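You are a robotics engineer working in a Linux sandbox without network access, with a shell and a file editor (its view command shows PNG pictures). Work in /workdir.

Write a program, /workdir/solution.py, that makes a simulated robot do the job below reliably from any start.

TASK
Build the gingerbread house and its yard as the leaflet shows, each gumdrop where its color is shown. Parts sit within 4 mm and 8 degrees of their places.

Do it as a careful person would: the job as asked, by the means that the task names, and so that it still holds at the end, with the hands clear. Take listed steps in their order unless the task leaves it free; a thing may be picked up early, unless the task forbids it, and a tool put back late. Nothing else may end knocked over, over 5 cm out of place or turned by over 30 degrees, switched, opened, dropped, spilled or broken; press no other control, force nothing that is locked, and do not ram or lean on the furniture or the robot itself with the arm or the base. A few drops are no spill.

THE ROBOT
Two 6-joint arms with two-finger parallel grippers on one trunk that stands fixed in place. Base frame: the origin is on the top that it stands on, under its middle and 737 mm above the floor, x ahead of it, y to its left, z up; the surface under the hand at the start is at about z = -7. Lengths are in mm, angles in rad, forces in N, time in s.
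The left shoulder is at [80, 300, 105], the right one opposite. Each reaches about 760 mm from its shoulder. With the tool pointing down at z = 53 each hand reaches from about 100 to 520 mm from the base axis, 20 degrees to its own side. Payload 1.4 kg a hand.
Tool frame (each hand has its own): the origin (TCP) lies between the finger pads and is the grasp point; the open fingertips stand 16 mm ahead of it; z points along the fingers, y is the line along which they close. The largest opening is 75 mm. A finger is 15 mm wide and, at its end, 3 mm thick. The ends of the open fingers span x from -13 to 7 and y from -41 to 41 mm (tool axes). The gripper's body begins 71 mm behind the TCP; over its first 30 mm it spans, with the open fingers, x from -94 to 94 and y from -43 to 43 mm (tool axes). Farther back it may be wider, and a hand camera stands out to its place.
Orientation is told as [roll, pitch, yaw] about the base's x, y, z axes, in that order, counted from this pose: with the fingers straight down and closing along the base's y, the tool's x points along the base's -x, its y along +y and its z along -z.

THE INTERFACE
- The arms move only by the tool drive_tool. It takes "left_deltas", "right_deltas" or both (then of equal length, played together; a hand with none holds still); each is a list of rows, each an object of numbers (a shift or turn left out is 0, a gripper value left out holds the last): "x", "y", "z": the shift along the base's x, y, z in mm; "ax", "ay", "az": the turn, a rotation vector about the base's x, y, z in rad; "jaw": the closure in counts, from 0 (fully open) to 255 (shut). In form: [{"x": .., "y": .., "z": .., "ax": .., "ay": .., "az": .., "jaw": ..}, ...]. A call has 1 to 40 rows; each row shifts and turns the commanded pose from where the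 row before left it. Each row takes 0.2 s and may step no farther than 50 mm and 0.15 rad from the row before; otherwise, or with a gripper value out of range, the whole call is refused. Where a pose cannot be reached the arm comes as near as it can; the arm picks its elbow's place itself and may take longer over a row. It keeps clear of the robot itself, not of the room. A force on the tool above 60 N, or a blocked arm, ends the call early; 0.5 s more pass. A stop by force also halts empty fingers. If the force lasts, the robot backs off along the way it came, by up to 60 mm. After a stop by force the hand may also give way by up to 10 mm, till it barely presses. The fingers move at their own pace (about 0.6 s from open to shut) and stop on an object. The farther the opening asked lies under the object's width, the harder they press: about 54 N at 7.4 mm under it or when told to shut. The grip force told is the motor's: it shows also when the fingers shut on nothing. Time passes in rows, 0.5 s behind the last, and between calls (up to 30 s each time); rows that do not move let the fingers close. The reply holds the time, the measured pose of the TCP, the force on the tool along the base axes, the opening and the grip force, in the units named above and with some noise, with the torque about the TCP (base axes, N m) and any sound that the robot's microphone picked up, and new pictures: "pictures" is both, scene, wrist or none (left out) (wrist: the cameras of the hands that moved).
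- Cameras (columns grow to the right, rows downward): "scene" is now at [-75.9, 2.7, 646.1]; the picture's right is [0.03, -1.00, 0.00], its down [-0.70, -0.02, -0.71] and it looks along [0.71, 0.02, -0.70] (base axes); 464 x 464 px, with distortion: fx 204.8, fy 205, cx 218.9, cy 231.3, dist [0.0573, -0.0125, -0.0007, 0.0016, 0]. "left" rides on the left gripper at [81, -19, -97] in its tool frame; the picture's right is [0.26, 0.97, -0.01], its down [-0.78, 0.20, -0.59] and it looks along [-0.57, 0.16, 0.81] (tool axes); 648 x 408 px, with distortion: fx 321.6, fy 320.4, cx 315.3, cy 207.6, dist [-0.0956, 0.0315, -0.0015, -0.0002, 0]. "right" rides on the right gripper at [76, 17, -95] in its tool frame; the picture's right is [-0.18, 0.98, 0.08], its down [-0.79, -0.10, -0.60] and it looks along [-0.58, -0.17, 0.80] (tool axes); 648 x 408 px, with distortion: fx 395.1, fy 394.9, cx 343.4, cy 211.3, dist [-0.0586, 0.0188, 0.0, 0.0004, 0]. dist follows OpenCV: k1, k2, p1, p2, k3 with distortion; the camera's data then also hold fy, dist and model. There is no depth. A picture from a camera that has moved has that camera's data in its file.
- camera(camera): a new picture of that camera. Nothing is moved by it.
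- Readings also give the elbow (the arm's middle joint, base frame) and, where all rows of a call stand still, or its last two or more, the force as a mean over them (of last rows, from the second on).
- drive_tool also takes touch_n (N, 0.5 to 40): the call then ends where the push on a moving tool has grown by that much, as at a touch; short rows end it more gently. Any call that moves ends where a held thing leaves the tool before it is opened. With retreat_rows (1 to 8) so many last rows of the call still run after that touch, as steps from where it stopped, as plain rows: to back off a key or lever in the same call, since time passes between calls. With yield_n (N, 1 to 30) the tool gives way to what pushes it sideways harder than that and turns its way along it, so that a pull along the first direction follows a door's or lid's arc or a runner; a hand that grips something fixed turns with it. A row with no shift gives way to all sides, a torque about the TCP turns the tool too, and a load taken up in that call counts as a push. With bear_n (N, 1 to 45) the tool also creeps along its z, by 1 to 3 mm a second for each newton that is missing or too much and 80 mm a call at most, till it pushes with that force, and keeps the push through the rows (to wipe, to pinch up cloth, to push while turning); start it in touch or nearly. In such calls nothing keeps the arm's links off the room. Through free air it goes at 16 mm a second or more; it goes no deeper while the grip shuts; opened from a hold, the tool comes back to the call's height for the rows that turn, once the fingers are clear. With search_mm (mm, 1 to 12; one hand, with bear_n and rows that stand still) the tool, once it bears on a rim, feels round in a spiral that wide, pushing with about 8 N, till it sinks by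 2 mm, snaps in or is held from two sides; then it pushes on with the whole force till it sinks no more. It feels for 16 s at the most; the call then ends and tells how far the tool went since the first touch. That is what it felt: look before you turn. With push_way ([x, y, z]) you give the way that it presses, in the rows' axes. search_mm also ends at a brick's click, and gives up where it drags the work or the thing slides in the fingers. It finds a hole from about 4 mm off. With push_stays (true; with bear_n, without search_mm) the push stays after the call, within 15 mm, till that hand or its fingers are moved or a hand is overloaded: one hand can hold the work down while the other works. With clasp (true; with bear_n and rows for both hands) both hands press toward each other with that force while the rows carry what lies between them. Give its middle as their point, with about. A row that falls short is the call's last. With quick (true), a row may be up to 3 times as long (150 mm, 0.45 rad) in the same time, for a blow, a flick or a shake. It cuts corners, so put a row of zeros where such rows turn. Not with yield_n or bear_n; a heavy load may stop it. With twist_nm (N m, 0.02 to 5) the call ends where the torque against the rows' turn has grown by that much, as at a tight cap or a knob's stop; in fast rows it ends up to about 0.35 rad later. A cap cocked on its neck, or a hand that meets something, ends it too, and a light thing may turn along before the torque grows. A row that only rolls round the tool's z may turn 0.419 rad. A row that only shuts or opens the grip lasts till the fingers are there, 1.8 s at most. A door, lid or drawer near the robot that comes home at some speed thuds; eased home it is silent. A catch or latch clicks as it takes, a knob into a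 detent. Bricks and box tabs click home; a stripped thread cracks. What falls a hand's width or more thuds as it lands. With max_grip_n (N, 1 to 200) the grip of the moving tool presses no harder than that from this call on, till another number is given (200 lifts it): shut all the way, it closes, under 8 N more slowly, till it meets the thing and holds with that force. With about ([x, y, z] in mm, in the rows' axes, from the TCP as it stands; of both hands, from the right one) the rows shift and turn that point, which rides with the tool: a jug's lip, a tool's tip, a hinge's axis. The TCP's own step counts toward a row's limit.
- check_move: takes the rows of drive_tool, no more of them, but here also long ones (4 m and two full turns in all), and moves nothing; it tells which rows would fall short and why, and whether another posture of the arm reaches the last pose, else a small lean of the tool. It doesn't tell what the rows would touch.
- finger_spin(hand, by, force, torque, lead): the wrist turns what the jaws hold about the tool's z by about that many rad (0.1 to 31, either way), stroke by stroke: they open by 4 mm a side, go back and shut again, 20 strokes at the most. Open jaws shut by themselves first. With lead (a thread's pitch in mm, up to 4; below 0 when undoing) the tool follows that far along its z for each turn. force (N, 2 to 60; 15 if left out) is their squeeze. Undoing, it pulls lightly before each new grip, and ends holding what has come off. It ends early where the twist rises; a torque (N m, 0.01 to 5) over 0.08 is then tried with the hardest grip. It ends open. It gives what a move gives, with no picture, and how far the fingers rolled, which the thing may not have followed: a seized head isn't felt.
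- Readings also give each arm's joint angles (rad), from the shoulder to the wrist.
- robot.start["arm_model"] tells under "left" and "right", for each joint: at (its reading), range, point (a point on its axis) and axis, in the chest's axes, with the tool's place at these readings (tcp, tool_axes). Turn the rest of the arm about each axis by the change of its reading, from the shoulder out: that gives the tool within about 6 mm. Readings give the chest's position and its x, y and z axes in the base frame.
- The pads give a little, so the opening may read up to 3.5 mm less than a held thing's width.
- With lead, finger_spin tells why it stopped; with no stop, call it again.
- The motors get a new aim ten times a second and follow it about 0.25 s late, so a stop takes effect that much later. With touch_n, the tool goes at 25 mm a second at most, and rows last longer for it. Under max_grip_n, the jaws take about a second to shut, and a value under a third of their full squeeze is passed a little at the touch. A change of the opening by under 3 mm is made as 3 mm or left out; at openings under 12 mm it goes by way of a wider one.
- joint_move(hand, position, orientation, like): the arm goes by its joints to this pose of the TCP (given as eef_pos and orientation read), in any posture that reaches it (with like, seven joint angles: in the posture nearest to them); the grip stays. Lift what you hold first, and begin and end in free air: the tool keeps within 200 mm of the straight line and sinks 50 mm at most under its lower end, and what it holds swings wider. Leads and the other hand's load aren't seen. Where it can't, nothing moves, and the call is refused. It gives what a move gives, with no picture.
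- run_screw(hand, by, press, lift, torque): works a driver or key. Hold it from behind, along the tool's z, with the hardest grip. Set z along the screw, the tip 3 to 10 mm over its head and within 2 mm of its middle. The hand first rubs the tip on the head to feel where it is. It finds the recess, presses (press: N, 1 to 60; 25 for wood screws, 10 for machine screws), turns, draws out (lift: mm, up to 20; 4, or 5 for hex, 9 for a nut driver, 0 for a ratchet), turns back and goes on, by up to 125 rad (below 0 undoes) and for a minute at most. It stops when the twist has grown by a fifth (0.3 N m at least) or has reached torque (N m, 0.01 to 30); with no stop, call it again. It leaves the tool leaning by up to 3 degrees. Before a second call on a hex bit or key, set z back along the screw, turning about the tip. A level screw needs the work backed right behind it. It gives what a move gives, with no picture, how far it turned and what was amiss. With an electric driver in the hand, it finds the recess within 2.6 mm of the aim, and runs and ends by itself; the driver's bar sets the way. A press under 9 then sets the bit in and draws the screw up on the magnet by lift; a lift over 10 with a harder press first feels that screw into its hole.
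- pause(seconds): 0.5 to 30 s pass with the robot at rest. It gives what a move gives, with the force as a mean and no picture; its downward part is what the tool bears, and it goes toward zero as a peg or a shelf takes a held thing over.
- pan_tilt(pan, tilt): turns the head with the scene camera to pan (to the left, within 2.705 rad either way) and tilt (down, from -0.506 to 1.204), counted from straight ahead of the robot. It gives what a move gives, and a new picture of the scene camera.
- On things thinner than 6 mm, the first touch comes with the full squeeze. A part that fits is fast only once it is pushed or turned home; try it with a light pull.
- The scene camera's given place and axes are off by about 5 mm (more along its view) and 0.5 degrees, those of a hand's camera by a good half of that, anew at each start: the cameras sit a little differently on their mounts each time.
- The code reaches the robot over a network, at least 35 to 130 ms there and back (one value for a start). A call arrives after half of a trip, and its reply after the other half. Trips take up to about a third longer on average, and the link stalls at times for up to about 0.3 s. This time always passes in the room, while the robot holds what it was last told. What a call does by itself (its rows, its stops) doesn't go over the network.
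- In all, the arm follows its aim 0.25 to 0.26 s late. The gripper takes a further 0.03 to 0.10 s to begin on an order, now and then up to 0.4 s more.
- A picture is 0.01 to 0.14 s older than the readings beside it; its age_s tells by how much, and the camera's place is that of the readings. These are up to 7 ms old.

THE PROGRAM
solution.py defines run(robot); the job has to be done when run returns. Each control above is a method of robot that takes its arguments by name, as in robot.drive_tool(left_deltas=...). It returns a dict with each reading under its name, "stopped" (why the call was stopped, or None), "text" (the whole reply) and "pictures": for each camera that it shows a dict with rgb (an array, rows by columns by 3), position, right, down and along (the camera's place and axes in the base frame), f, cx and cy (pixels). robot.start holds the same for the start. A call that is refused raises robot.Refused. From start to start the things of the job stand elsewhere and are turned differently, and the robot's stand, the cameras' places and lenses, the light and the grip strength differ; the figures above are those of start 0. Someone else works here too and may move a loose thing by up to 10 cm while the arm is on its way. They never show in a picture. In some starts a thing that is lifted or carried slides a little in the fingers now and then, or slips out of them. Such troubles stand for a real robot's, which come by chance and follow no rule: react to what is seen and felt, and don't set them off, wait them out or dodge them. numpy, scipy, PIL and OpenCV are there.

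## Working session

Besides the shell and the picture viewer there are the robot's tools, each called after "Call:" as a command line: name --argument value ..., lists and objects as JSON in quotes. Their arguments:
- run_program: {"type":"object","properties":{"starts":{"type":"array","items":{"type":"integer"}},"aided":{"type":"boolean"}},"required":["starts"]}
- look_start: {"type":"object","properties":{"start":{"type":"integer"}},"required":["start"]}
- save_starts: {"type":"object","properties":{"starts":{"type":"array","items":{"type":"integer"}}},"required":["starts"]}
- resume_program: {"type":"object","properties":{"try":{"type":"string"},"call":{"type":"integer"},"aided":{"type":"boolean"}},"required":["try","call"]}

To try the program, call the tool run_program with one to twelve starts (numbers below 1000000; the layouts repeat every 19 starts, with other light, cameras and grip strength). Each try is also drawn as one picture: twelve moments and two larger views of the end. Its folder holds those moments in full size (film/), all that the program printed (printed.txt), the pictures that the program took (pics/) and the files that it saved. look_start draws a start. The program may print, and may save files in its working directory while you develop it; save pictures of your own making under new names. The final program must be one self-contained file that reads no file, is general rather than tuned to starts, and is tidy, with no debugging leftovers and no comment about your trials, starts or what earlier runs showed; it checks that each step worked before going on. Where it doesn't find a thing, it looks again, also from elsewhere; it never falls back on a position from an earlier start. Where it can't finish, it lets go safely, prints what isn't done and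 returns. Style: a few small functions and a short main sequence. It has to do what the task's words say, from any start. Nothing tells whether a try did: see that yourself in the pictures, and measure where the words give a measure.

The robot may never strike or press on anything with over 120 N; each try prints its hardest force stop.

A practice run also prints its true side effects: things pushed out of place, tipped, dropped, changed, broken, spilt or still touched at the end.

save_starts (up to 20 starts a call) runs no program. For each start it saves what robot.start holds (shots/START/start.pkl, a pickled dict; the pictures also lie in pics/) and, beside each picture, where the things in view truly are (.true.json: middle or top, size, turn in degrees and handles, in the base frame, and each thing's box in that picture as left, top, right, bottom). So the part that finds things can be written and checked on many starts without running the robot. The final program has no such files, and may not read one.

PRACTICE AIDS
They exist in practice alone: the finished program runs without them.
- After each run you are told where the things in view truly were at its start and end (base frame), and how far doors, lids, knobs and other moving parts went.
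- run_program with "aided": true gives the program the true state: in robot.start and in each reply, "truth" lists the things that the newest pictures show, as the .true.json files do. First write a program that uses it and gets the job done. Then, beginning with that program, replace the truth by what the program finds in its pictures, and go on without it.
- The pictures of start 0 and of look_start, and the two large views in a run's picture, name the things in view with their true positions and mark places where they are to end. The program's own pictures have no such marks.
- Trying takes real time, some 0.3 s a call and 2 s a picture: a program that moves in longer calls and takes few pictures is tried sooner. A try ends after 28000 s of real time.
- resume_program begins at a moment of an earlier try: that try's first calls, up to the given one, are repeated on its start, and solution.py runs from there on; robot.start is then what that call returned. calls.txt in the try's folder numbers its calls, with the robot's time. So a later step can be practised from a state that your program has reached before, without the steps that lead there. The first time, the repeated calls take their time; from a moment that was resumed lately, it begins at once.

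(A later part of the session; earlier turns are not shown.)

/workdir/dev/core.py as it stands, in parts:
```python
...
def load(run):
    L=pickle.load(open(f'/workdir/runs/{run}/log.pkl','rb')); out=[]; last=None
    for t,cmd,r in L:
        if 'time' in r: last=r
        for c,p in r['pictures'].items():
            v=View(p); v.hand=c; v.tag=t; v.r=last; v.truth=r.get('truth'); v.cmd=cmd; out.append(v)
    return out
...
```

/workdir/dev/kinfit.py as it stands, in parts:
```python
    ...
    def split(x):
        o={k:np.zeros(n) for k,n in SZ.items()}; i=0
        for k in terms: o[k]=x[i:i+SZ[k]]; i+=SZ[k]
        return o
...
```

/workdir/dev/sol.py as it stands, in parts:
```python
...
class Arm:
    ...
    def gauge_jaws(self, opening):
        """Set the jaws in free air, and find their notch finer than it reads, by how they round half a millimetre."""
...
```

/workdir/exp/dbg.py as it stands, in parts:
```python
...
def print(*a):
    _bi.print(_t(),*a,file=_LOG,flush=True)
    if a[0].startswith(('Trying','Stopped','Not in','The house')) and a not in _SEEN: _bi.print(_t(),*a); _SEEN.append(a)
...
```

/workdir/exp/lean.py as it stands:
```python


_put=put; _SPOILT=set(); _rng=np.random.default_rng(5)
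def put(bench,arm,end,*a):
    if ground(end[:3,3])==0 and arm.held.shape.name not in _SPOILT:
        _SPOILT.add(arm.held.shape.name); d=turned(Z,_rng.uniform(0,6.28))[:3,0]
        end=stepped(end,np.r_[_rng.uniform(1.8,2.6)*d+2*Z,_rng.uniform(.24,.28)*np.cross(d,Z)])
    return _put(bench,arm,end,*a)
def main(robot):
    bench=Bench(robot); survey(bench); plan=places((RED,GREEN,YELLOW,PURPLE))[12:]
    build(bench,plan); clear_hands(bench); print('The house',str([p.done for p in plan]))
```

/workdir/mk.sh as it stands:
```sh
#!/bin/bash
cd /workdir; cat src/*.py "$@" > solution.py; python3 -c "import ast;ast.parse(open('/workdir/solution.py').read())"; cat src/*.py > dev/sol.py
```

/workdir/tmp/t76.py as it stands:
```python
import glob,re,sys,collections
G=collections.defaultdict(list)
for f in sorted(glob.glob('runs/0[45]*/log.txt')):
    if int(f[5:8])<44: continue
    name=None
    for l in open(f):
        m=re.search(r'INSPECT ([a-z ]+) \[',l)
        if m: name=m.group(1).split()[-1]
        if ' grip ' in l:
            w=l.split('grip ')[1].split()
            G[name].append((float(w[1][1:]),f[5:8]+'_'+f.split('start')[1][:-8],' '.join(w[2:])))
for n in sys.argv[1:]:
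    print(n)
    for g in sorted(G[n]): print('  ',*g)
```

```bash
cd /workdir && grep -l max_grip_n runs/*/solution.py | tr '\n' ' '; echo; ls runs/*/jaw.pkl; ls *.md notes* 2>/dev/null; sed -n 5p runs/058_start328/printed.txt | cut -c1-700; sed -n 4p runs/058_start328/printed.txt | cut -c1-700
```

```text
runs/008_start22/solution.py runs/009_start22/solution.py runs/010_start22/solution.py runs/010_start8/solution.py runs/011_start22/solution.py runs/012_start22/solution.py runs/013_start0/solution.py runs/013_start22/solution.py runs/013_start36/solution.py runs/013_start6/solution.py runs/013_start8/solution.py runs/013_start9/solution.py runs/014_start22/solution.py runs/015_start39/solution.py runs/015_start40/solution.py runs/015_start42/solution.py runs/015_start43/solution.py runs/016_start45/solution.py runs/016_start48/solution.py runs/016_start49/solution.py runs/016_start50/solution.py runs/016_start51/solution.py runs/016_start52/solution.py runs/016_start53/solution.py runs/016_start54/solution.py runs/016_start56/solution.py runs/017_start56/solution.py runs/018_start39/solution.py runs/018_start56/solution.py runs/018_start8/solution.py runs/019_start39/solution.py runs/019_start8/solution.py runs/020_start39/solution.py runs/021_start39/solution.py runs/022_start39/solution.py runs/022_start45/solution.py runs/022_start56/solution.py runs/022_start8/solution.py runs/023_start45/solution.py runs/024_start45/solution.py runs/025_start45/solution.py runs/026_start45/solution.py runs/027_start45/solution.py runs/058_start328/solution.py 
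runs/039_start53/jaw.pkl
runs/039_start8/jaw.pkl
runs/043_start53/jaw.pkl
runs/045_start53/jaw.pkl
runs/046_start53/jaw.pkl
runs/047_start14/jaw.pkl
runs/058_start328/jaw.pkl
C 29.4>18.2:17.9/2/1.3 29.9>18.1:17.7/4/2.0 29.9>18.0:19.8/0/1.4 29.9>17.9:18.2/2/1.4 30.1>17.8:17.5/10/1.3 29.4>17.7:19.3/0/1.4 29.4>17.6:19.3/0/1.4 29.4>17.5:17.5/10/1.2 29.4>17.4:17.7/6/2.0 29.7>17.3:17.7/6/1.5 29.7>17.2:16.3/48/1.7 29.2>17.1:17.7/6/1.4 29.7>17.0:17.7/6/1.5 29.7>16.9:17.0/49/1.4 29.2>16.8:17.7/7/1.4 29.7>16.7:17.7/5/1.5 29.7>16.6:17.5/11/1.8 29.4>16.5:17.7/6/1.5 29.7>16.4:17.7/6/1.4 29.7>16.3:17.5/11/1.4 29.4>16.2:17.7/6/1.5 29.7>16.1:17.5/11/1.7 29.4>16.0:17.2/12/1.4 29.2>15.9:17.2/12/1.7 29.2>15.8:17.2/12/1.7 29.2>15.7:17.5/11/1.4 29.4>15.6:17.7/6/1.5 29.7>15.5:17.7/6/1.6 29.7>15.4:17.7/5/1.6
D 29.2>18.2:18.4/1/1.0 29.4>18.1:18.4/0/1.1 29.4>18.0:20.5/0/2.0 29.4>17.9:17.5/9/1.4 29.4>17.8:17.9/3/1.4 29.9>17.7:17.5/10/1.4 29.4>17.6:17.9/2/1.2 29.9>17.5:17.5/11/1.4 29.4>17.4:17.2/12/1.5 29.2>17.3:17.2/12/1.4 29.2>17.2:18.4/0/1.9 29.4>17.1:18.4/0/2.0 29.4>17.0:17.9/3/1.0 29.9>16.9:17.2/12/1.5 29.2>16.8:17.7/7/1.3 29.7>16.7:17.7/6/1.0 29.7>16.6:17.2/13/1.5 29.2>16.5:17.2/15/1.2 29.2>16.4:17.2/13/1.4 29.2>16.3:17.2/13/1.5 29.2>16.2:17.2/13/1.5 29.2>16.1:17.2/13/1.4 29.2>16.0:17.2/13/1.5 29.2>15.9:16.6/49/2.0 29.2>15.8:16.3/51/1.4 29.2>15.7:16.3/50/1.2 29.2>15.6:16.3/50/1.2 29.2>15.5:17.5/11/1.0 29.4>15.4:17.5/11/1.1
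```

```bash
cd /workdir && for d in 039_start53 039_start8 043_start53 045_start53 046_start53 047_start14; do echo "== $d"; head -c 900 runs/$d/printed.txt; echo; done; cat runs/039_start8/solution.py | tail -22 | cut -c1-200
```

```text
== 039_start53

== 039_start8

== 043_start53

== 045_start53

== 046_start53
100 [99  0  0  1  0  0  0  0  0]
[(34.5, 35.0, 0.2), (38.39, 38.0, 0.0), (34.45, 34.0, 0.2), (29.42, 29.0, 0.1), (38.0, 38.0, 0.1), (34.5, 35.0, 0.1), (38.39, 38.0, 0.1), (34.45, 34.0, 0.1), (28.42, 28.0, 0.0), (38.0, 38.0, 0.1), (34.5, 35.0, 0.1), (38.39, 38.0, 0.0), (34.45, 34.0, 0.1), (27.42, 27.6, 2.7)]
[]

== 047_start14
80 [ 0 32 25 12 10  1  0  0  0]
[(21.7, 21.1, 0.1), (24.81, 25.2, 0.1), (21.76, 22.2, 0.0), (16.6, 16.3, 0.0), (25.2, 25.2, 0.0), (21.7, 21.1, 0.1), (24.81, 25.2, 0.0), (21.76, 22.2, 0.1), (15.6, 15.5, 1.9)]
[]

import numpy as np, pickle
def run(robot):
    rng=np.random.default_rng(1); out=[]; r=robot.start
    def go(ask,mode):
        nonlocal r
        row={"jaw":float(255*(1-ask/75))}
        if mode: row["z"]=0.02*(1 if len(out)%2 else -1)
        n=robot.drive_tool(left_deltas=[row]+[{}]*(2 if mode==2 else 0))
        out.append((mode,r['left_opening'],ask,n['left_opening'],n['time']-r['time'],n['left_grip_force'])); r=n
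    for mode in (0,0,1):
        for i in range(60):
            go(r['left_opening']+rng.uniform(3.5,6) if r['left_opening']<17 else 20,mode)
            go(r['left_opening']-rng.uniform(3.5,6),mode)
    pickle.dump(out,open('jaw.pkl','wb'))
```

```bash
cd /workdir && cat > tmp/t77.py <<'E'
import os,glob,re,sys,pickle,collections,numpy as np
F={'gable':13,'wall':13,'fence':13,'tree':13,'roof':6,'ridge':9,'chimney':3,'pumpkin':2.5,'gumdrop':2}
G=collections.defaultdict(list)
for f in sorted(glob.glob('runs/05*/shots.pkl')):
    d=os.path.dirname(f); tr=pickle.load(open(f,'rb'))[5]
    for l in open(d+'/log.txt'):
        m=re.search(r'INSPECT ([a-z ]+) \[',l)
        if m: name=m.group(1).split()[-1]
        m=re.search(r'PLAN (\w+) ',l)
        if m: side=m.group(1)
        if ' grip True' in l:
            n=int(l[1:l.index(']')]); w=l.split('grip ')[1].split(); k=len(w)-2; W=float(w[1][1:])
            first=n-(2*k-1); os_=[]
            for t in tr[first-1::-1]:
                if not t[1].startswith('take'): break
                if side+'_opening' in t[3]: os_.append(t[3][side+'_opening'])
            if len(set(os_))<3: continue
            u=np.array(sorted(set(os_))); notch=np.angle(np.exp(2j*np.pi*u).sum())/2/np.pi
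            aim=W-.7-F[name]/7+3*(F[name]<3); out=[]
            for i in range(k):
                aim=notch+round(aim-notch); r=tr[first+2*i][3]
                o=r[side+'_opening']; g=r[side+'_grip_force']
                out.append((aim,o,g)); aim-=.8
                notch=o if g>2 else notch+max(g-.15,0)/5
            G[name].append((d[5:8]+d[-3:]+side[0],W,out))
pickle.dump(G,open('tmp/grips.pkl','wb'))
for n in ('chimney','roof','ridge'):
    print(n)
    for r,W,out in G[n]: print('  ',r,W,*[f'| w-t{W-a:.2f} o-t{o-a:.2f} F{f}' for a,o,f in out if f>.5])
for n in ('pumpkin','gumdrop'): print(n,*[f'{d:.2f}/{f:.1f}' for f,d in sorted((f,o-a) for r,W,out in G[n] for a,o,f in out[-1:] if f>2.5)])
E
timeout 280 python3 tmp/t77.py
```

```text
chimney
   054222r 18.2 | w-t1.17 o-t0.97 F5.2
   054301r 18.8 | w-t1.00 o-t0.80 F4.4
   054302r 18.1 | w-t1.05 o-t0.95 F4.6
   054303r 18.6 | w-t1.12 o-t1.02 F4.2
   054305r 19.3 | w-t0.82 o-t0.72 F4.3
   054307r 19.3 | w-t1.03 o-t0.63 F3.0
   057319r 18.8 | w-t1.00 o-t0.60 F2.8
   057323r 18.0 | w-t1.05 o-t0.95 F5.1
   057325r 19.2 | w-t1.15 o-t1.15 F5.7
   057327r 18.2 | w-t1.07 o-t0.77 F5.1
   057328r 18.1 | w-t0.90 o-t-0.20 F49.6
   057328r 18.1 | w-t1.30 o-t1.10 F11.0
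roof
   054222l 17.7 | w-t1.64 o-t1.24 F5.4
   054222r 17.7 | w-t1.95 o-t1.55 F8.1
   054301l 18.3 | w-t1.10 o-t0.50 F8.1
   054301r 18.3 | w-t1.77 o-t1.17 F7.8
   054302l 17.6 | w-t1.46 o-t1.46 F7.4
   054302r 17.6 | w-t1.62 o-t1.52 F7.3
   054303r 18.1 | w-t1.80 o-t1.50 F8.0
   054303r 18.1 | w-t1.32 o-t1.02 F5.4
   054305l 18.8 | w-t1.32 o-t1.12 F6.5
   054305r 18.8 | w-t1.97 o-t1.77 F8.3
   054307r 18.8 | w-t1.33 o-t1.13 F6.4
   054307r 18.8 | w-t1.30 o-t1.10 F5.6
   057319l 18.3 | w-t1.98 o-t1.98 F4.7 | w-t3.00 o-t2.70 F9.2
   057319r 18.3 | w-t1.54 o-t1.34 F7.6
   057323l 17.5 | w-t1.52 o-t1.02 F6.4
   057323r 17.5 | w-t1.35 o-t0.85 F4.5 | w-t2.50 o-t1.60 F7.8
   057325r 18.7 | w-t1.97 o-t1.47 F8.1
   057325r 18.7 | w-t1.63 o-t1.13 F7.2
   057327l 17.7 | w-t1.80 o-t1.60 F7.9
   057327r 17.7 | w-t1.60 o-t1.40 F6.7
   057328r 17.7 | w-t1.55 o-t1.55 F7.2
   057328r 17.7 | w-t1.10 o-t1.10 F5.1 | w-t2.00 o-t1.80 F8.9
ridge
   054222r 20.4 | w-t2.07 o-t1.77 F9.6
   054301r 21.1 | w-t2.27 o-t1.87 F11.7
   054302r 20.3 | w-t1.92 o-t1.82 F8.5
   054303r 20.9 | w-t2.10 o-t1.70 F9.6
   054305r 21.7 | w-t2.27 o-t1.87 F9.9
   054307r 21.7 | w-t2.18 o-t1.88 F9.0
   057319r 21.1 | w-t2.02 o-t1.72 F9.8
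   057323r 20.2 | w-t1.75 o-t1.55 F7.8 | w-t2.20 o-t2.00 F10.0
   057323r 20.2 | w-t2.27 o-t2.07 F11.3
   057325r 21.6 | w-t2.38 o-t1.88 F11.7
   057327r 20.5 | w-t2.05 o-t1.55 F9.2
   057328r 20.4 | w-t1.95 o-t1.75 F8.9
pumpkin 0.67/2.7 0.59/2.8 0.50/2.9 0.65/2.9 0.78/3.1 0.45/3.2 0.67/3.2 0.67/3.3 0.63/3.4 0.70/3.5 0.65/3.6 0.69/3.6 0.75/3.6 0.86/3.6 0.92/3.9 0.73/4.3
gumdrop 0.39/2.6 0.47/2.6 0.62/2.6 0.63/2.6 0.68/2.6 1.38/2.6 0.49/2.7 0.55/2.7 0.59/2.7 0.61/2.7 0.65/2.7 0.75/2.7 0.55/2.8 0.62/2.8 0.74/2.8 0.78/2.8 0.45/2.9 0.55/2.9 0.64/2.9 0.64/2.9 0.69/2.9 0.56/3.0 -0.30/3.1 0.49/3.1 0.50/3.1 0.68/3.1 -0.37/3.2 0.46/3.2 0.62/3.2 0.79/3.3 0.57/3.4 0.73/4.0
```

```bash
cd /workdir && for n in roof ridge chimney pumpkin; do echo -n "$n: "; python3 tmp/t76.py $n | awk 'NR>1{split($NF,a,"/"); if(a[2]>1) printf "%d ", a[2]+.5}' | tr ' ' '\n' | sort -n | uniq -c | awk '{printf "%sN x%s, ", $2,$1}'; echo; done
cat > exp/jaw3.py <<'E'


def run(robot):
    class A(Arm):
        def __init__(s,side): s.robot,s.side,s.reply,s.held,s.per_mm,s.notch=robot,side,robot.start,None,1.0,0.0
        def send(s,rows): s.reply=robot.drive_tool(**{s.side+'_deltas':rows})
    J=lambda a,**k:{"jaw":float(255*(1-a/75)),**k}
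    arm=A('right')
    for name,rows in (('none',[{}]),('rev',[J(70,z=.01),J(30,z=-.01)]),('rev2',[J(70,z=.01),dict(z=.01),J(30,z=-.02)]),('full',[J(75)]),('shut',[J(0)])):
        out=[]
        for i in range(12 if 'rev' in name else 4):
            arm.send(rows); o=arm.opening; arm.gauge_jaws(29); out.append('%.1f:%.2f'%(o,arm.notch%1))
        print(name,*out)
E
./mk.sh exp/jaw3.py
```

```text
roof: 5N x6, 6N x17, 7N x23, 8N x29, 9N x8, 10N x3, 11N x1, 12N x2, 53N x1, 55N x1, 
ridge: 9N x13, 10N x18, 11N x8, 12N x2, 14N x2, 15N x3, 22N x1, 
chimney: 3N x7, 4N x9, 5N x13, 6N x7, 7N x4, 8N x2, 9N x1, 11N x2, 50N x1, 
pumpkin: 2N x6, 3N x21, 4N x26, 
```

Call:
run_program --starts '[328,53]' --aided true

```text
start 328: the program ran to its end; ended at 211 s after 180 calls; force stops 0; side effects: none; picture: runs/060_start328/film.png
truly, at the start (base frame, mm): gingerbread gable middle [410.0, 200.0, 62.0], turned 93.0 degrees; gingerbread wall middle [279.0, 193.0, 41.0], turned 93.0 degrees; gingerbread fence middle [401.0, 345.0, 25.0], turned 95.0 degrees; gingerbread tree middle [293.0, 324.0, 44.0], turned -99.0 degrees; gingerbread roof middle [303.0, -260.0, 27.0], turned -85.0 degrees; gingerbread gable middle [462.0, 199.0, 62.0], turned 96.0 degrees; gingerbread wall middle [345.0, 196.0, 41.0], turned 93.0 degrees; gingerbread fence middle [453.0, 332.0, 25.0], turned 98.0 degrees; gingerbread tree middle [337.0, 327.0, 44.0], turned 93.0 degrees; gingerbread roof middle [380.0, -262.0, 27.0], turned 98.0 degrees; chocolate ridge middle [478.0, -243.0, 23.0], turned 87.0 degrees; wafer chimney middle [511.0, -288.0, 30.0], turned -120.0 degrees; yellow gumdrop middle [541.0, -103.0, 19.0], turned 178.0 degrees; purple gumdrop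 middle [501.0, -169.0, 19.0], turned -57.0 degrees; marzipan pumpkin middle [439.0, -344.0, 23.0], turned -20.0 degrees; iced cake board middle [352.0, -28.0, 18.0], turned -87.0 degrees
truly, at the end (base frame, mm): gingerbread gable middle [410.0, 200.0, 62.0], turned 93.0 degrees; gingerbread wall middle [279.0, 193.0, 41.0], turned 93.0 degrees; gingerbread fence middle [401.0, 345.0, 25.0], turned 95.0 degrees; gingerbread tree middle [293.0, 324.0, 44.0], turned -99.0 degrees; gingerbread roof middle [303.0, -260.0, 27.0], turned -85.0 degrees; gingerbread gable middle [462.0, 199.0, 62.0], turned 96.0 degrees; gingerbread wall middle [345.0, 196.0, 41.0], turned 93.0 degrees; gingerbread fence middle [453.0, 332.0, 25.0], turned 98.0 degrees; gingerbread tree middle [337.0, 327.0, 44.0], turned 93.0 degrees; gingerbread roof middle [380.0, -262.0, 27.0], turned 98.0 degrees; chocolate ridge middle [478.0, -243.0, 23.0], turned 87.0 degrees; wafer chimney middle [511.0, -288.0, 30.0], turned -120.0 degrees; red gumdrop middle [502.0, -420.0, 19.0], turned 34.0 degrees; yellow gumdrop middle [541.0, -103.0, 19.0], turned 178.0 degrees; purple gumdrop middle [501.0, -169.0, 19.0], turned -57.0 degrees; marzipan pumpkin middle [439.0, -344.0, 23.0], turned -20.0 degrees
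none 75.0:0.95 29.0:0.95 29.0:0.95 29.0:0.95
rev 29.7:0.64 30.1:0.26 30.4:0.37 30.1:0.27 30.1:0.05 29.9:0.97 29.9:0.95 29.7:0.66 29.9:0.95 29.9:0.85 29.7:0.74 30.4:0.34
rev2 30.4:0.34 30.4:0.34 30.4:0.34 30.4:0.34 30.4:0.34 30.4:0.34 30.4:0.34 30.4:0.34 30.4:0.34 30.4:0.34 30.4:0.34 30.4:0.34
full 75.0:0.95 74.8:0.63 74.5:0.66 74.8:0.85
shut 0.0:0.95 0.0:0.95 0.0:0.95 0.0:0.95

start 53: the program ran to its end; ended at 211 s after 180 calls; force stops 0; side effects: none; picture: runs/060_start53/film.png
truly, at the start (base frame, mm): gingerbread gable middle [342.0, 237.0, 60.0], turned 92.0 degrees; gingerbread wall middle [226.0, 221.0, 38.0], turned 91.0 degrees; gingerbread fence middle [382.0, 339.0, 22.0], turned 84.0 degrees; gingerbread roof middle [248.0, -241.0, 24.0], turned 79.0 degrees; gingerbread gable middle [405.0, 231.0, 60.0], turned 86.0 degrees; gingerbread wall middle [293.0, 221.0, 38.0], turned 91.0 degrees; gingerbread fence middle [406.0, 359.0, 22.0], turned 84.0 degrees; gingerbread tree middle [307.0, 354.0, 41.0], turned 82.0 degrees; gingerbread roof middle [337.0, -231.0, 24.0], turned 90.0 degrees; chocolate ridge middle [414.0, -243.0, 19.0], turned 100.0 degrees; wafer chimney middle [459.0, -180.0, 27.0], turned -161.0 degrees; green gumdrop middle [176.0, -255.0, 15.0], turned -75.0 degrees; purple gumdrop middle [364.0, -453.0, 4.0], turned 156.0 degrees; marzipan pumpkin middle [435.0, -401.0, 19.0], turned 143.0 degrees; pastry work board middle [324.0, -11.0, 7.0], turned -89.0 degrees; iced cake board middle [290.0, -11.0, 14.0], turned -89.0 degrees
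truly, at the end (base frame, mm): gingerbread gable middle [342.0, 237.0, 60.0], turned 92.0 degrees; gingerbread wall middle [226.0, 221.0, 38.0], turned 91.0 degrees; gingerbread fence middle [382.0, 339.0, 22.0], turned 84.0 degrees; gingerbread roof middle [248.0, -241.0, 24.0], turned 79.0 degrees; gingerbread gable middle [405.0, 231.0, 60.0], turned 86.0 degrees; gingerbread wall middle [293.0, 221.0, 38.0], turned 91.0 degrees; gingerbread fence middle [406.0, 359.0, 22.0], turned 84.0 degrees; gingerbread tree middle [307.0, 354.0, 41.0], turned 82.0 degrees; gingerbread roof middle [337.0, -231.0, 24.0], turned 90.0 degrees; chocolate ridge middle [414.0, -243.0, 19.0], turned 100.0 degrees; wafer chimney middle [459.0, -180.0, 27.0], turned -161.0 degrees; green gumdrop middle [176.0, -255.0, 15.0], turned -75.0 degrees; purple gumdrop middle [364.0, -453.0, 4.0], turned 156.0 degrees; marzipan pumpkin middle [435.0, -401.0, 19.0], turned 143.0 degrees; pastry work board middle [324.0, -11.0, 7.0], turned -89.0 degrees; iced cake board middle [290.0, -11.0, 14.0], turned -89.0 degrees
none 75.0:0.95 29.0:0.95 29.0:0.95 29.0:0.95
rev 30.2:0.26 29.6:0.66 29.6:0.77 29.6:0.55 30.4:0.45 30.4:0.45 30.4:0.45 30.4:0.45 30.4:0.45 30.4:0.46 30.4:0.45 30.4:0.45
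rev2 30.4:0.45 30.4:0.45 30.4:0.46 30.4:0.45 30.4:0.45 30.4:0.45 30.4:0.45 30.4:0.45 30.4:0.45 30.4:0.45 30.4:0.46 30.4:0.45
full 74.8:0.66 75.0:0.95 75.0:0.95 75.0:0.95
shut 0.0:0.95 0.0:0.95 0.0:0.95 0.0:0.95
```

```bash
cd /workdir && ./mk.sh && python3 - <<'E'
import pickle,numpy as np
G=pickle.load(open('tmp/grips.pkl','rb'))
for n,k in (('gumdrop',2.6),('pumpkin',3.2),('chimney',4.6)):
    D=[]
    for r,W,out in G[n]:
        if n=='gumdrop' and W>17: continue
        a,o,f=out[-1]
        if f>8 or not 0<o-a<1.3: continue
        D.append((W-a-(f-2.2)/k,r))
    d=np.array([x[0] for x in D]); print(n,len(d),'depth for 2.2N: mean %.2f std %.2f'%(d.mean(),d.std()),np.percentile(d,[5,25,50,75,95]).round(2))
E
cat src/20_view.py | sed -n 1,102p; sed -n 1,24p src/65_survey.py; cat tmp/t75.py
```

```text
gumdrop 84 depth for 2.2N: mean 1.03 std 0.32 [0.55 0.78 1.02 1.22 1.57]
pumpkin 19 depth for 2.2N: mean 1.06 std 0.27 [0.69 0.88 1.   1.3  1.56]
chimney 10 depth for 2.2N: mean 0.56 std 0.17 [0.38 0.43 0.52 0.65 0.86]
# ---------------------------------------------------------------- pictures

# The usual tone of each colour, and how far it spreads.
PALETTE = {GINGER: ((0.61, 4.0, 4.35), (0.12, 0.32, 0.6)), WHITE: ((0.4, 2.9, 6.3), (2.3, 0.35, 0.55)),
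           RED: ((0.1, 4.8, 4.35), (0.17, 0.45, 0.5)), YELLOW: ((1.36, 4.9, 4.5), (0.08, 0.38, 0.55)),
           GREEN: ((2.2, 4.6, 3.85), (0.26, 0.5, 0.65)), PURPLE: ((-0.87, 4.15, 4.2), (0.25, 0.45, 0.65)),
           ORANGE: ((0.64, 5.05, 5.0), (0.11, 0.37, 0.75)), CHOCOLATE: ((0.64, 3.65, 4.0), (0.14, 0.28, 0.3)),
           WAFER: ((1.02, 4.5, 4.15), (0.07, 0.2, 0.6))}


def ramp(values, zero, one):
    return ((values - zero) / (one - zero)).clip(0, 1)


def tones_of(log):
    """Hue and the logarithms of chroma and brightness, from the logarithms of red, green and blue."""
    red, green, blue = np.moveaxis(np.exp(log), -1, 0)
    chroma = (red - green + 1j * (green - blue)) * np.complex64(np.exp(-1j))
    return np.stack([np.angle(chroma) + 1, np.log(abs(chroma) + 8), np.log(np.maximum.reduce([red, green, blue]))], -1)


def likeness(tones, usual, spread):
    return np.exp(5 - (tones - np.float32(usual)) ** 2 @ (0.5 / np.float32(spread) ** 2))


class View:
    """A picture, freed of its lens's distortion, with its camera's pose, which may be off by so many pixels of slack."""

    def __init__(self, picture):
        axes = Rotation.from_matrix(np.transpose([picture["right"], picture["down"], picture["along"]]))
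        self.pose = self.reading = pose(picture["position"], axes.as_rotvec())
        self.lens = np.array([[picture["f"], 0, picture["cx"]], [0, picture.get("fy", picture["f"]), picture["cy"]], Z])
        size, distortion = picture["rgb"].shape[1::-1], np.array(picture.get("dist", np.zeros(5)), float)
        source = cv2.initUndistortRectifyMap(self.lens, distortion, None, self.lens, size, cv2.CV_32FC2)[0]
        self.rgb = cv2.remap(picture["rgb"], source, None, cv2.INTER_CUBIC, borderMode=cv2.BORDER_REPLICATE)
        self.log = np.log(cv2.GaussianBlur(np.float32(self.rgb), (0, 0), 0.7) + 10)
        self.free = np.pad(np.float32(((source > 0) & (source < size)).all(2))[3:-3, 3:-3], 3)
        self.cast, self.backdrop, self.slack = np.zeros(3), None, 1.8

    @cached_property
    def colours(self):
        """For each colour of the kit, how well each pixel matches it, from 0 to 1."""
        tones, (wood, top) = tones_of(self.log - np.float32(self.cast)), self.backdrop
        bare = 1 + likeness(tones, wood, (0.04, 0.11, 0.2)) + likeness(tones, top, (0.4, 0.12, 0.4))
        tones[..., 0] -= 0.4 * (wood[0] - 1)
        found = {colour: 1 - bare / (bare + likeness(tones, *tone)) for colour, tone in PALETTE.items()}
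        iced = cv2.morphologyEx(np.maximum(found[GINGER], found[GREEN]), cv2.MORPH_CLOSE, np.ones((7, 7)))
        pale_spot = ramp(cv2.morphologyEx(self.log.min(2), cv2.MORPH_TOPHAT, np.ones((61, 61))), -0.75, 0.5)
        return {**found, GINGER: np.maximum(found[GINGER], 0.9 * iced * (1 - found[GREEN])),
                PIPING: np.maximum(iced, 0.5 * found[WHITE]),
                WHITE: np.sqrt(found[WHITE]) * pale_spot * (1 - 0.5 * cv2.blur(found[WHITE], (121, 121)))}

    @cached_property
    def over_table(self):
        rays = grid(*map(np.arange, self.free.shape), [1])[:, [1, 0, 2]] @ inv(self.lens).T @ self.pose[:3, :3].T
        met = self.eye + rays * ((self.eye[2] - TABLE_Z) / (-rays[:, 2:]).clip(1e-3))
        leaflet = (met[:, 0] > 205) & (abs(met[:, 1]) < 230)
        return np.float32((abs(met[:, :2]) < (300, 600)).all(1) & ~leaflet).reshape(self.free.shape)

    @property
    def eye(self):
        return self.pose[:3, 3]

    def pixels(self, points, frame=np.eye(4)):
        """Where points that are given in a frame (or in each of many) show."""
        matrix = (self.lens @ (inv(self.pose) @ frame)[..., :3, :]).astype(points.dtype)
        seen = matrix[..., :3] @ np.swapaxes(points, -1, -2) + matrix[..., 3:]
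        return np.swapaxes(seen[..., :2, :] / np.maximum(seen[..., 2:, :], 1e-3), -1, -2)

    def slopes(self, points, pivot):
        """How the points' pixels move with each of the six small motions of the pivot frame."""
        steps = np.diag([1e-2] * 3 + [1e-4] * 3)
        moved = self.pixels(points, pivot @ pose(steps[:, :3], steps[:, 3:]) @ inv(pivot))
        return np.moveaxis(moved - self.pixels(points), 0, -1) / steps.diagonal()

    def cover(self, corners):
        """Mark the picture as hidden behind a convex body."""
        corners = corners[(corners - self.eye) @ self.pose[:3, 2] > 8]
        if len(corners):
            outline = cv2.convexHull(np.int32(self.pixels(corners).round()))
            cv2.fillConvexPoly(self.free, outline, 0)
            cv2.polylines(self.free, [outline], True, 0, 7)

    def unexplained(self, things):
        """The mask of the pixels that look at the work area and show neither a hand nor one of the things."""
        mask = self.free * self.over_table
        for thing in things:
            depth = (thing.middle - self.eye) @ self.pose[:3, 2]
            columns, rows = np.int32(self.pixels(thing.shape.skin[:, :3], thing.pose).clip(0, np.subtract(mask.shape[::-1], 1))).T
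            dots, size = np.zeros(mask.shape, np.uint8), int(2 * self.lens[0, 0] / max(depth, 60)) * 2 + 1
            dots[rows, columns] = self.free[rows, columns]
            mask[cv2.dilate(dots, np.ones((size, size))) > 0] = 0
        return mask

    def shows(self, points, things=()):
        """Whether each point is in the picture, and hidden neither by a hand nor by one of the things."""
        shown = sample(self.free, self.pixels(points)) > 0.99
        for thing in things:
            shown[shown] = ~thing.hides(points[shown], self.eye)
        return shown


# ---------------------------------------------------------------- getting to know the bench

# The hand's pitch, lean and roll, and the camera's least distance from the cake board.
CALIBRATION_POSES = ((-0.2, 0, 0, 310), (-0.5, 0, 0.3, 290), (-0.45, -0.45, 1.4, 270), (-0.5, 0.45, -1.4, 270),
                     (-0.3, 0.3, -0.7, 190), (-0.1, 0, 0, 190), (-0.4, -0.2, 0.9, 190), (-0.5, -0.1, -1.7, 190),
                     (-0.5, 0.1, 1.7, 190))
AREA = np.array([(-290, -600, TABLE_Z), (300, 530, 125)])
FLOOR = grid(np.arange(-240, 271, 25), np.arange(-575, 501, 25), [5])
FLOOR = FLOOR[(FLOOR[:, 0] < 220) | (abs(FLOOR[:, 1]) > 240)]
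NEAR_BOARD = np.where((abs(FLOOR - (10, -25, 0)) <= (200, 475, 5)).all(1), 1, 0.1)


def learn_colours(arm, views):
    """Take the camera's colour cast from the icing, and then the tones of the wood and of the table."""
    def seen(height):
        points = grid(np.arange(-170, 171, 7), np.arange(-480, 481, 7), [height])
        points = points[ground(points) == height]
        return np.vstack([sample(view.log, view.pixels(points[view.shows(points)])) for view in views])

    icing = seen(0)
    arm.cast = np.median(icing - icing.mean(1, keepdims=True), 0)
    arm.backdrop = [np.median(tones_of(seen(height) - arm.cast), 0) for height in (WOOD_Z, TABLE_Z)]


"""replay the calibration offline"""
import sys; sys.path[:0]=['dev','tmp']
from off import *
run=sys.argv[1]
D=pickle.load(open(f'runs/{run}/shots.pkl','rb')); S,st=D[:2]
B=Bench(SimpleNamespace(start=st)); out=[]
for s in S:
    if s['tag']!='cake': continue
    a=B.arms[s['side']=='right']; o=B.other(a); a.reply=dict(a.reply); o.reply=dict(o.reply)
    a.robot.camera=lambda camera:{'pictures':{camera:s['picture']}}
    a.reply[a.side+'_opening']=s['opening']; o.joints=s['ojoints']; o.play=a.play=0; a.note=lambda r:None; a.joints=s['joints']
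    v=B.picture(a); p0=v.pose.copy(); c0=v.pixels(np.zeros((1,3)))
    im=np.uint8(255*(v.rgb/255)**.7)
    for q in v.pixels(np.vstack(BEADS)[:,:3]): cv2.circle(im,tuple(map(int,q)),1,(255,0,0),-1)
    fit=locate_camera(v,[],BEAD_SEARCHES[len(a.sightings)>3:],[6]*3+[.06]*3,v.pose)
    for q in v.pixels(np.vstack(BEADS)[:,:3]): cv2.circle(im,tuple(map(int,q)),0,(0,0,255),-1)
    print(s['side'],s['call'],'q%.2f'%fit.quality,v.pixels(np.zeros((1,3)))-c0,np.degrees(twist(inv(p0)@v.pose)[3:]))
    if fit.quality>.4: a.add_sighting(v,fit.information); calibrate(B.arms)
    if s['side']==sys.argv[2]: out.append(im)
print([np.degrees(a.offsets) for a in B.arms])
cv2.imwrite('tmp/a.png',cv2.resize(np.vstack([np.hstack(out[i:i+3]) for i in (0,3)]),None,fx=.75,fy=.75,interpolation=cv2.INTER_AREA)[...,::-1])
```

```bash
cd /workdir && sed -n 1,33p src/70_plan.py; grep -n "\.force\|squeeze" src/*.py exp/dbg.py exp/lean.py | cut -c1-170; OMP_NUM_THREADS=1 python3 tmp/t75.py 057_start318 right
```

```text
# ---------------------------------------------------------------- planning how to hold a part

# Points of a finger's pad in the tool's frame, the share by which the fingers open, and a cost for holding a part so.
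PADS = np.array([(-3, 0, 5, 1, 0), (-2, 0, 9, 1, 0.1), (-1.5, 0, 12, 1, 0.3), (-1.5, 0, 14, 1, 0.7), (2.5, 0, 13.5, 1, 0.8),
                 (-6.5, 0, 13.5, 1, 0.8), (-1.5, 0, 14, 0.6, 1.1), (3.5, 0, 14.5, 0.6, 1.5), (-7, 0, 14.5, 0.6, 1.5)])
BACKED_OFF = pose(np.outer((0, 12, 24, 32, 40), -Z))


class Holds:
    """All the ways in which the fingers can hold one kind of part.

    A pinch is: its point, the way across the part (degrees about z, from x, and out of level),
    the width there, how much wider the fingers may open, and a cost. The entry is the depth of the part's seat."""

    def __init__(self, symmetry, force, entry, pinches):
        self.symmetries, self.force, self.entry = turned(Z, np.arange(symmetry) * 2 * np.pi / symmetry), force, entry
        flips = (-90, 90) if symmetry == 2 else [90]
        pinch, pad, flip, tilt = np.int32(grid(range(len(pinches)), range(len(PADS)), flips, range(-180, 180, 10))).T
        pinches, pads = np.array(pinches, float)[pinch], PADS[pad]
        across, slant, self.widths, wider, costs = pinches.T[3:]
        turns = turned(Z, np.radians(across + flip)) @ turned(X, np.radians(slant)) @ turned(Y, np.radians(tilt))
        self.tools = pose(pinches[:, :3]) @ turns @ FINGERS_DOWN @ pose(-pads[:, :3])
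        self.openings, self.costs = self.widths + wider * pads[:, 3], costs + pads[:, 4]


def faces(*points):
    return [(0, y, z, 0, 0, 6, 11, y / 60) for y, z in points]


def top_and_bottom(height, x=0, slant=90):
    return [(x, 0, height / 2, 0, side * slant, height, 8, 8.5 - slant / 20) for side in (1, -1)]


src/50_arm.py:288:    def squeeze(self, width, force):
src/70_plan.py:16:        self.symmetries, self.force, self.entry = turned(Z, np.arange(symmetry) * 2 * np.pi / symmetry), force, entry
src/80_handle.py:20:        if not arm.squeeze(leg.width, HOLDS[part.shape].force):
src/80_handle.py:105:    wiggles = [1.0, 2.0] if HOLDS[arm.held.shape].force > 5 else []
src/80_handle.py:136:        if arm.squeeze(arm.width, HOLDS[part.shape].force):
exp/dbg.py:60:_sq=Arm.squeeze
exp/dbg.py:63:Arm.squeeze=_s
left 6 q0.44 [[ 3.28 19.12]] [ 3.17 -0.59 -0.93]
left 8 q0.44 [[ 1.5  -2.02]] [ 0.18 -0.31 -0.05]
left 10 q0.53 [[ 4.43 -1.28]] [ 0.01 -0.72 -0.11]
left 12 q0.49 [[ 1.06 -0.11]] [ 0.14 -0.3  -0.16]
left 14 q0.45 [[-0.44  0.73]] [ 0.07 -0.08 -0.12]
left 16 q0.47 [[ 0.97 -0.05]] [-0.02 -0.15 -0.02]
left 18 q0.51 [[-0.3   0.79]] [-0.1   0.03  0.16]
left 20 q0.45 [[ 2.09 -2.92]] [ 0.02  0.   -0.1 ]
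left 23 q0.53 [[0.9  0.72]] [ 0.01 -0.12 -0.03]
right 26 q0.08 [[-10.15   0.46]] [1.41 1.01 1.55]
right 28 q0.25 [[ -5.88 -11.64]] [ 0.02  1.09 -1.51]
right 30 q0.29 [[9.07 4.37]] [-0.85  1.4  -1.7 ]
right 32 q0.13 [[-0.03  1.29]] [-0.54  1.16 -1.79]
right 34 q0.19 [[-8.99  4.34]] [-0.2   1.06 -1.91]
right 36 q0.19 [[ -4.84 -10.75]] [-0.08  1.02 -1.96]
right 38 q0.16 [[14.67 -5.94]] [-2.66  1.31 -0.76]
right 41 q0.22 [[  0.02 -21.64]] [ 0.88  1.43 -1.63]
[array([ 0.08, -0.01,  0.33,  1.73, -1.94,  0.31]), array([0., 0., 0., 0., 0., 0.])]
```

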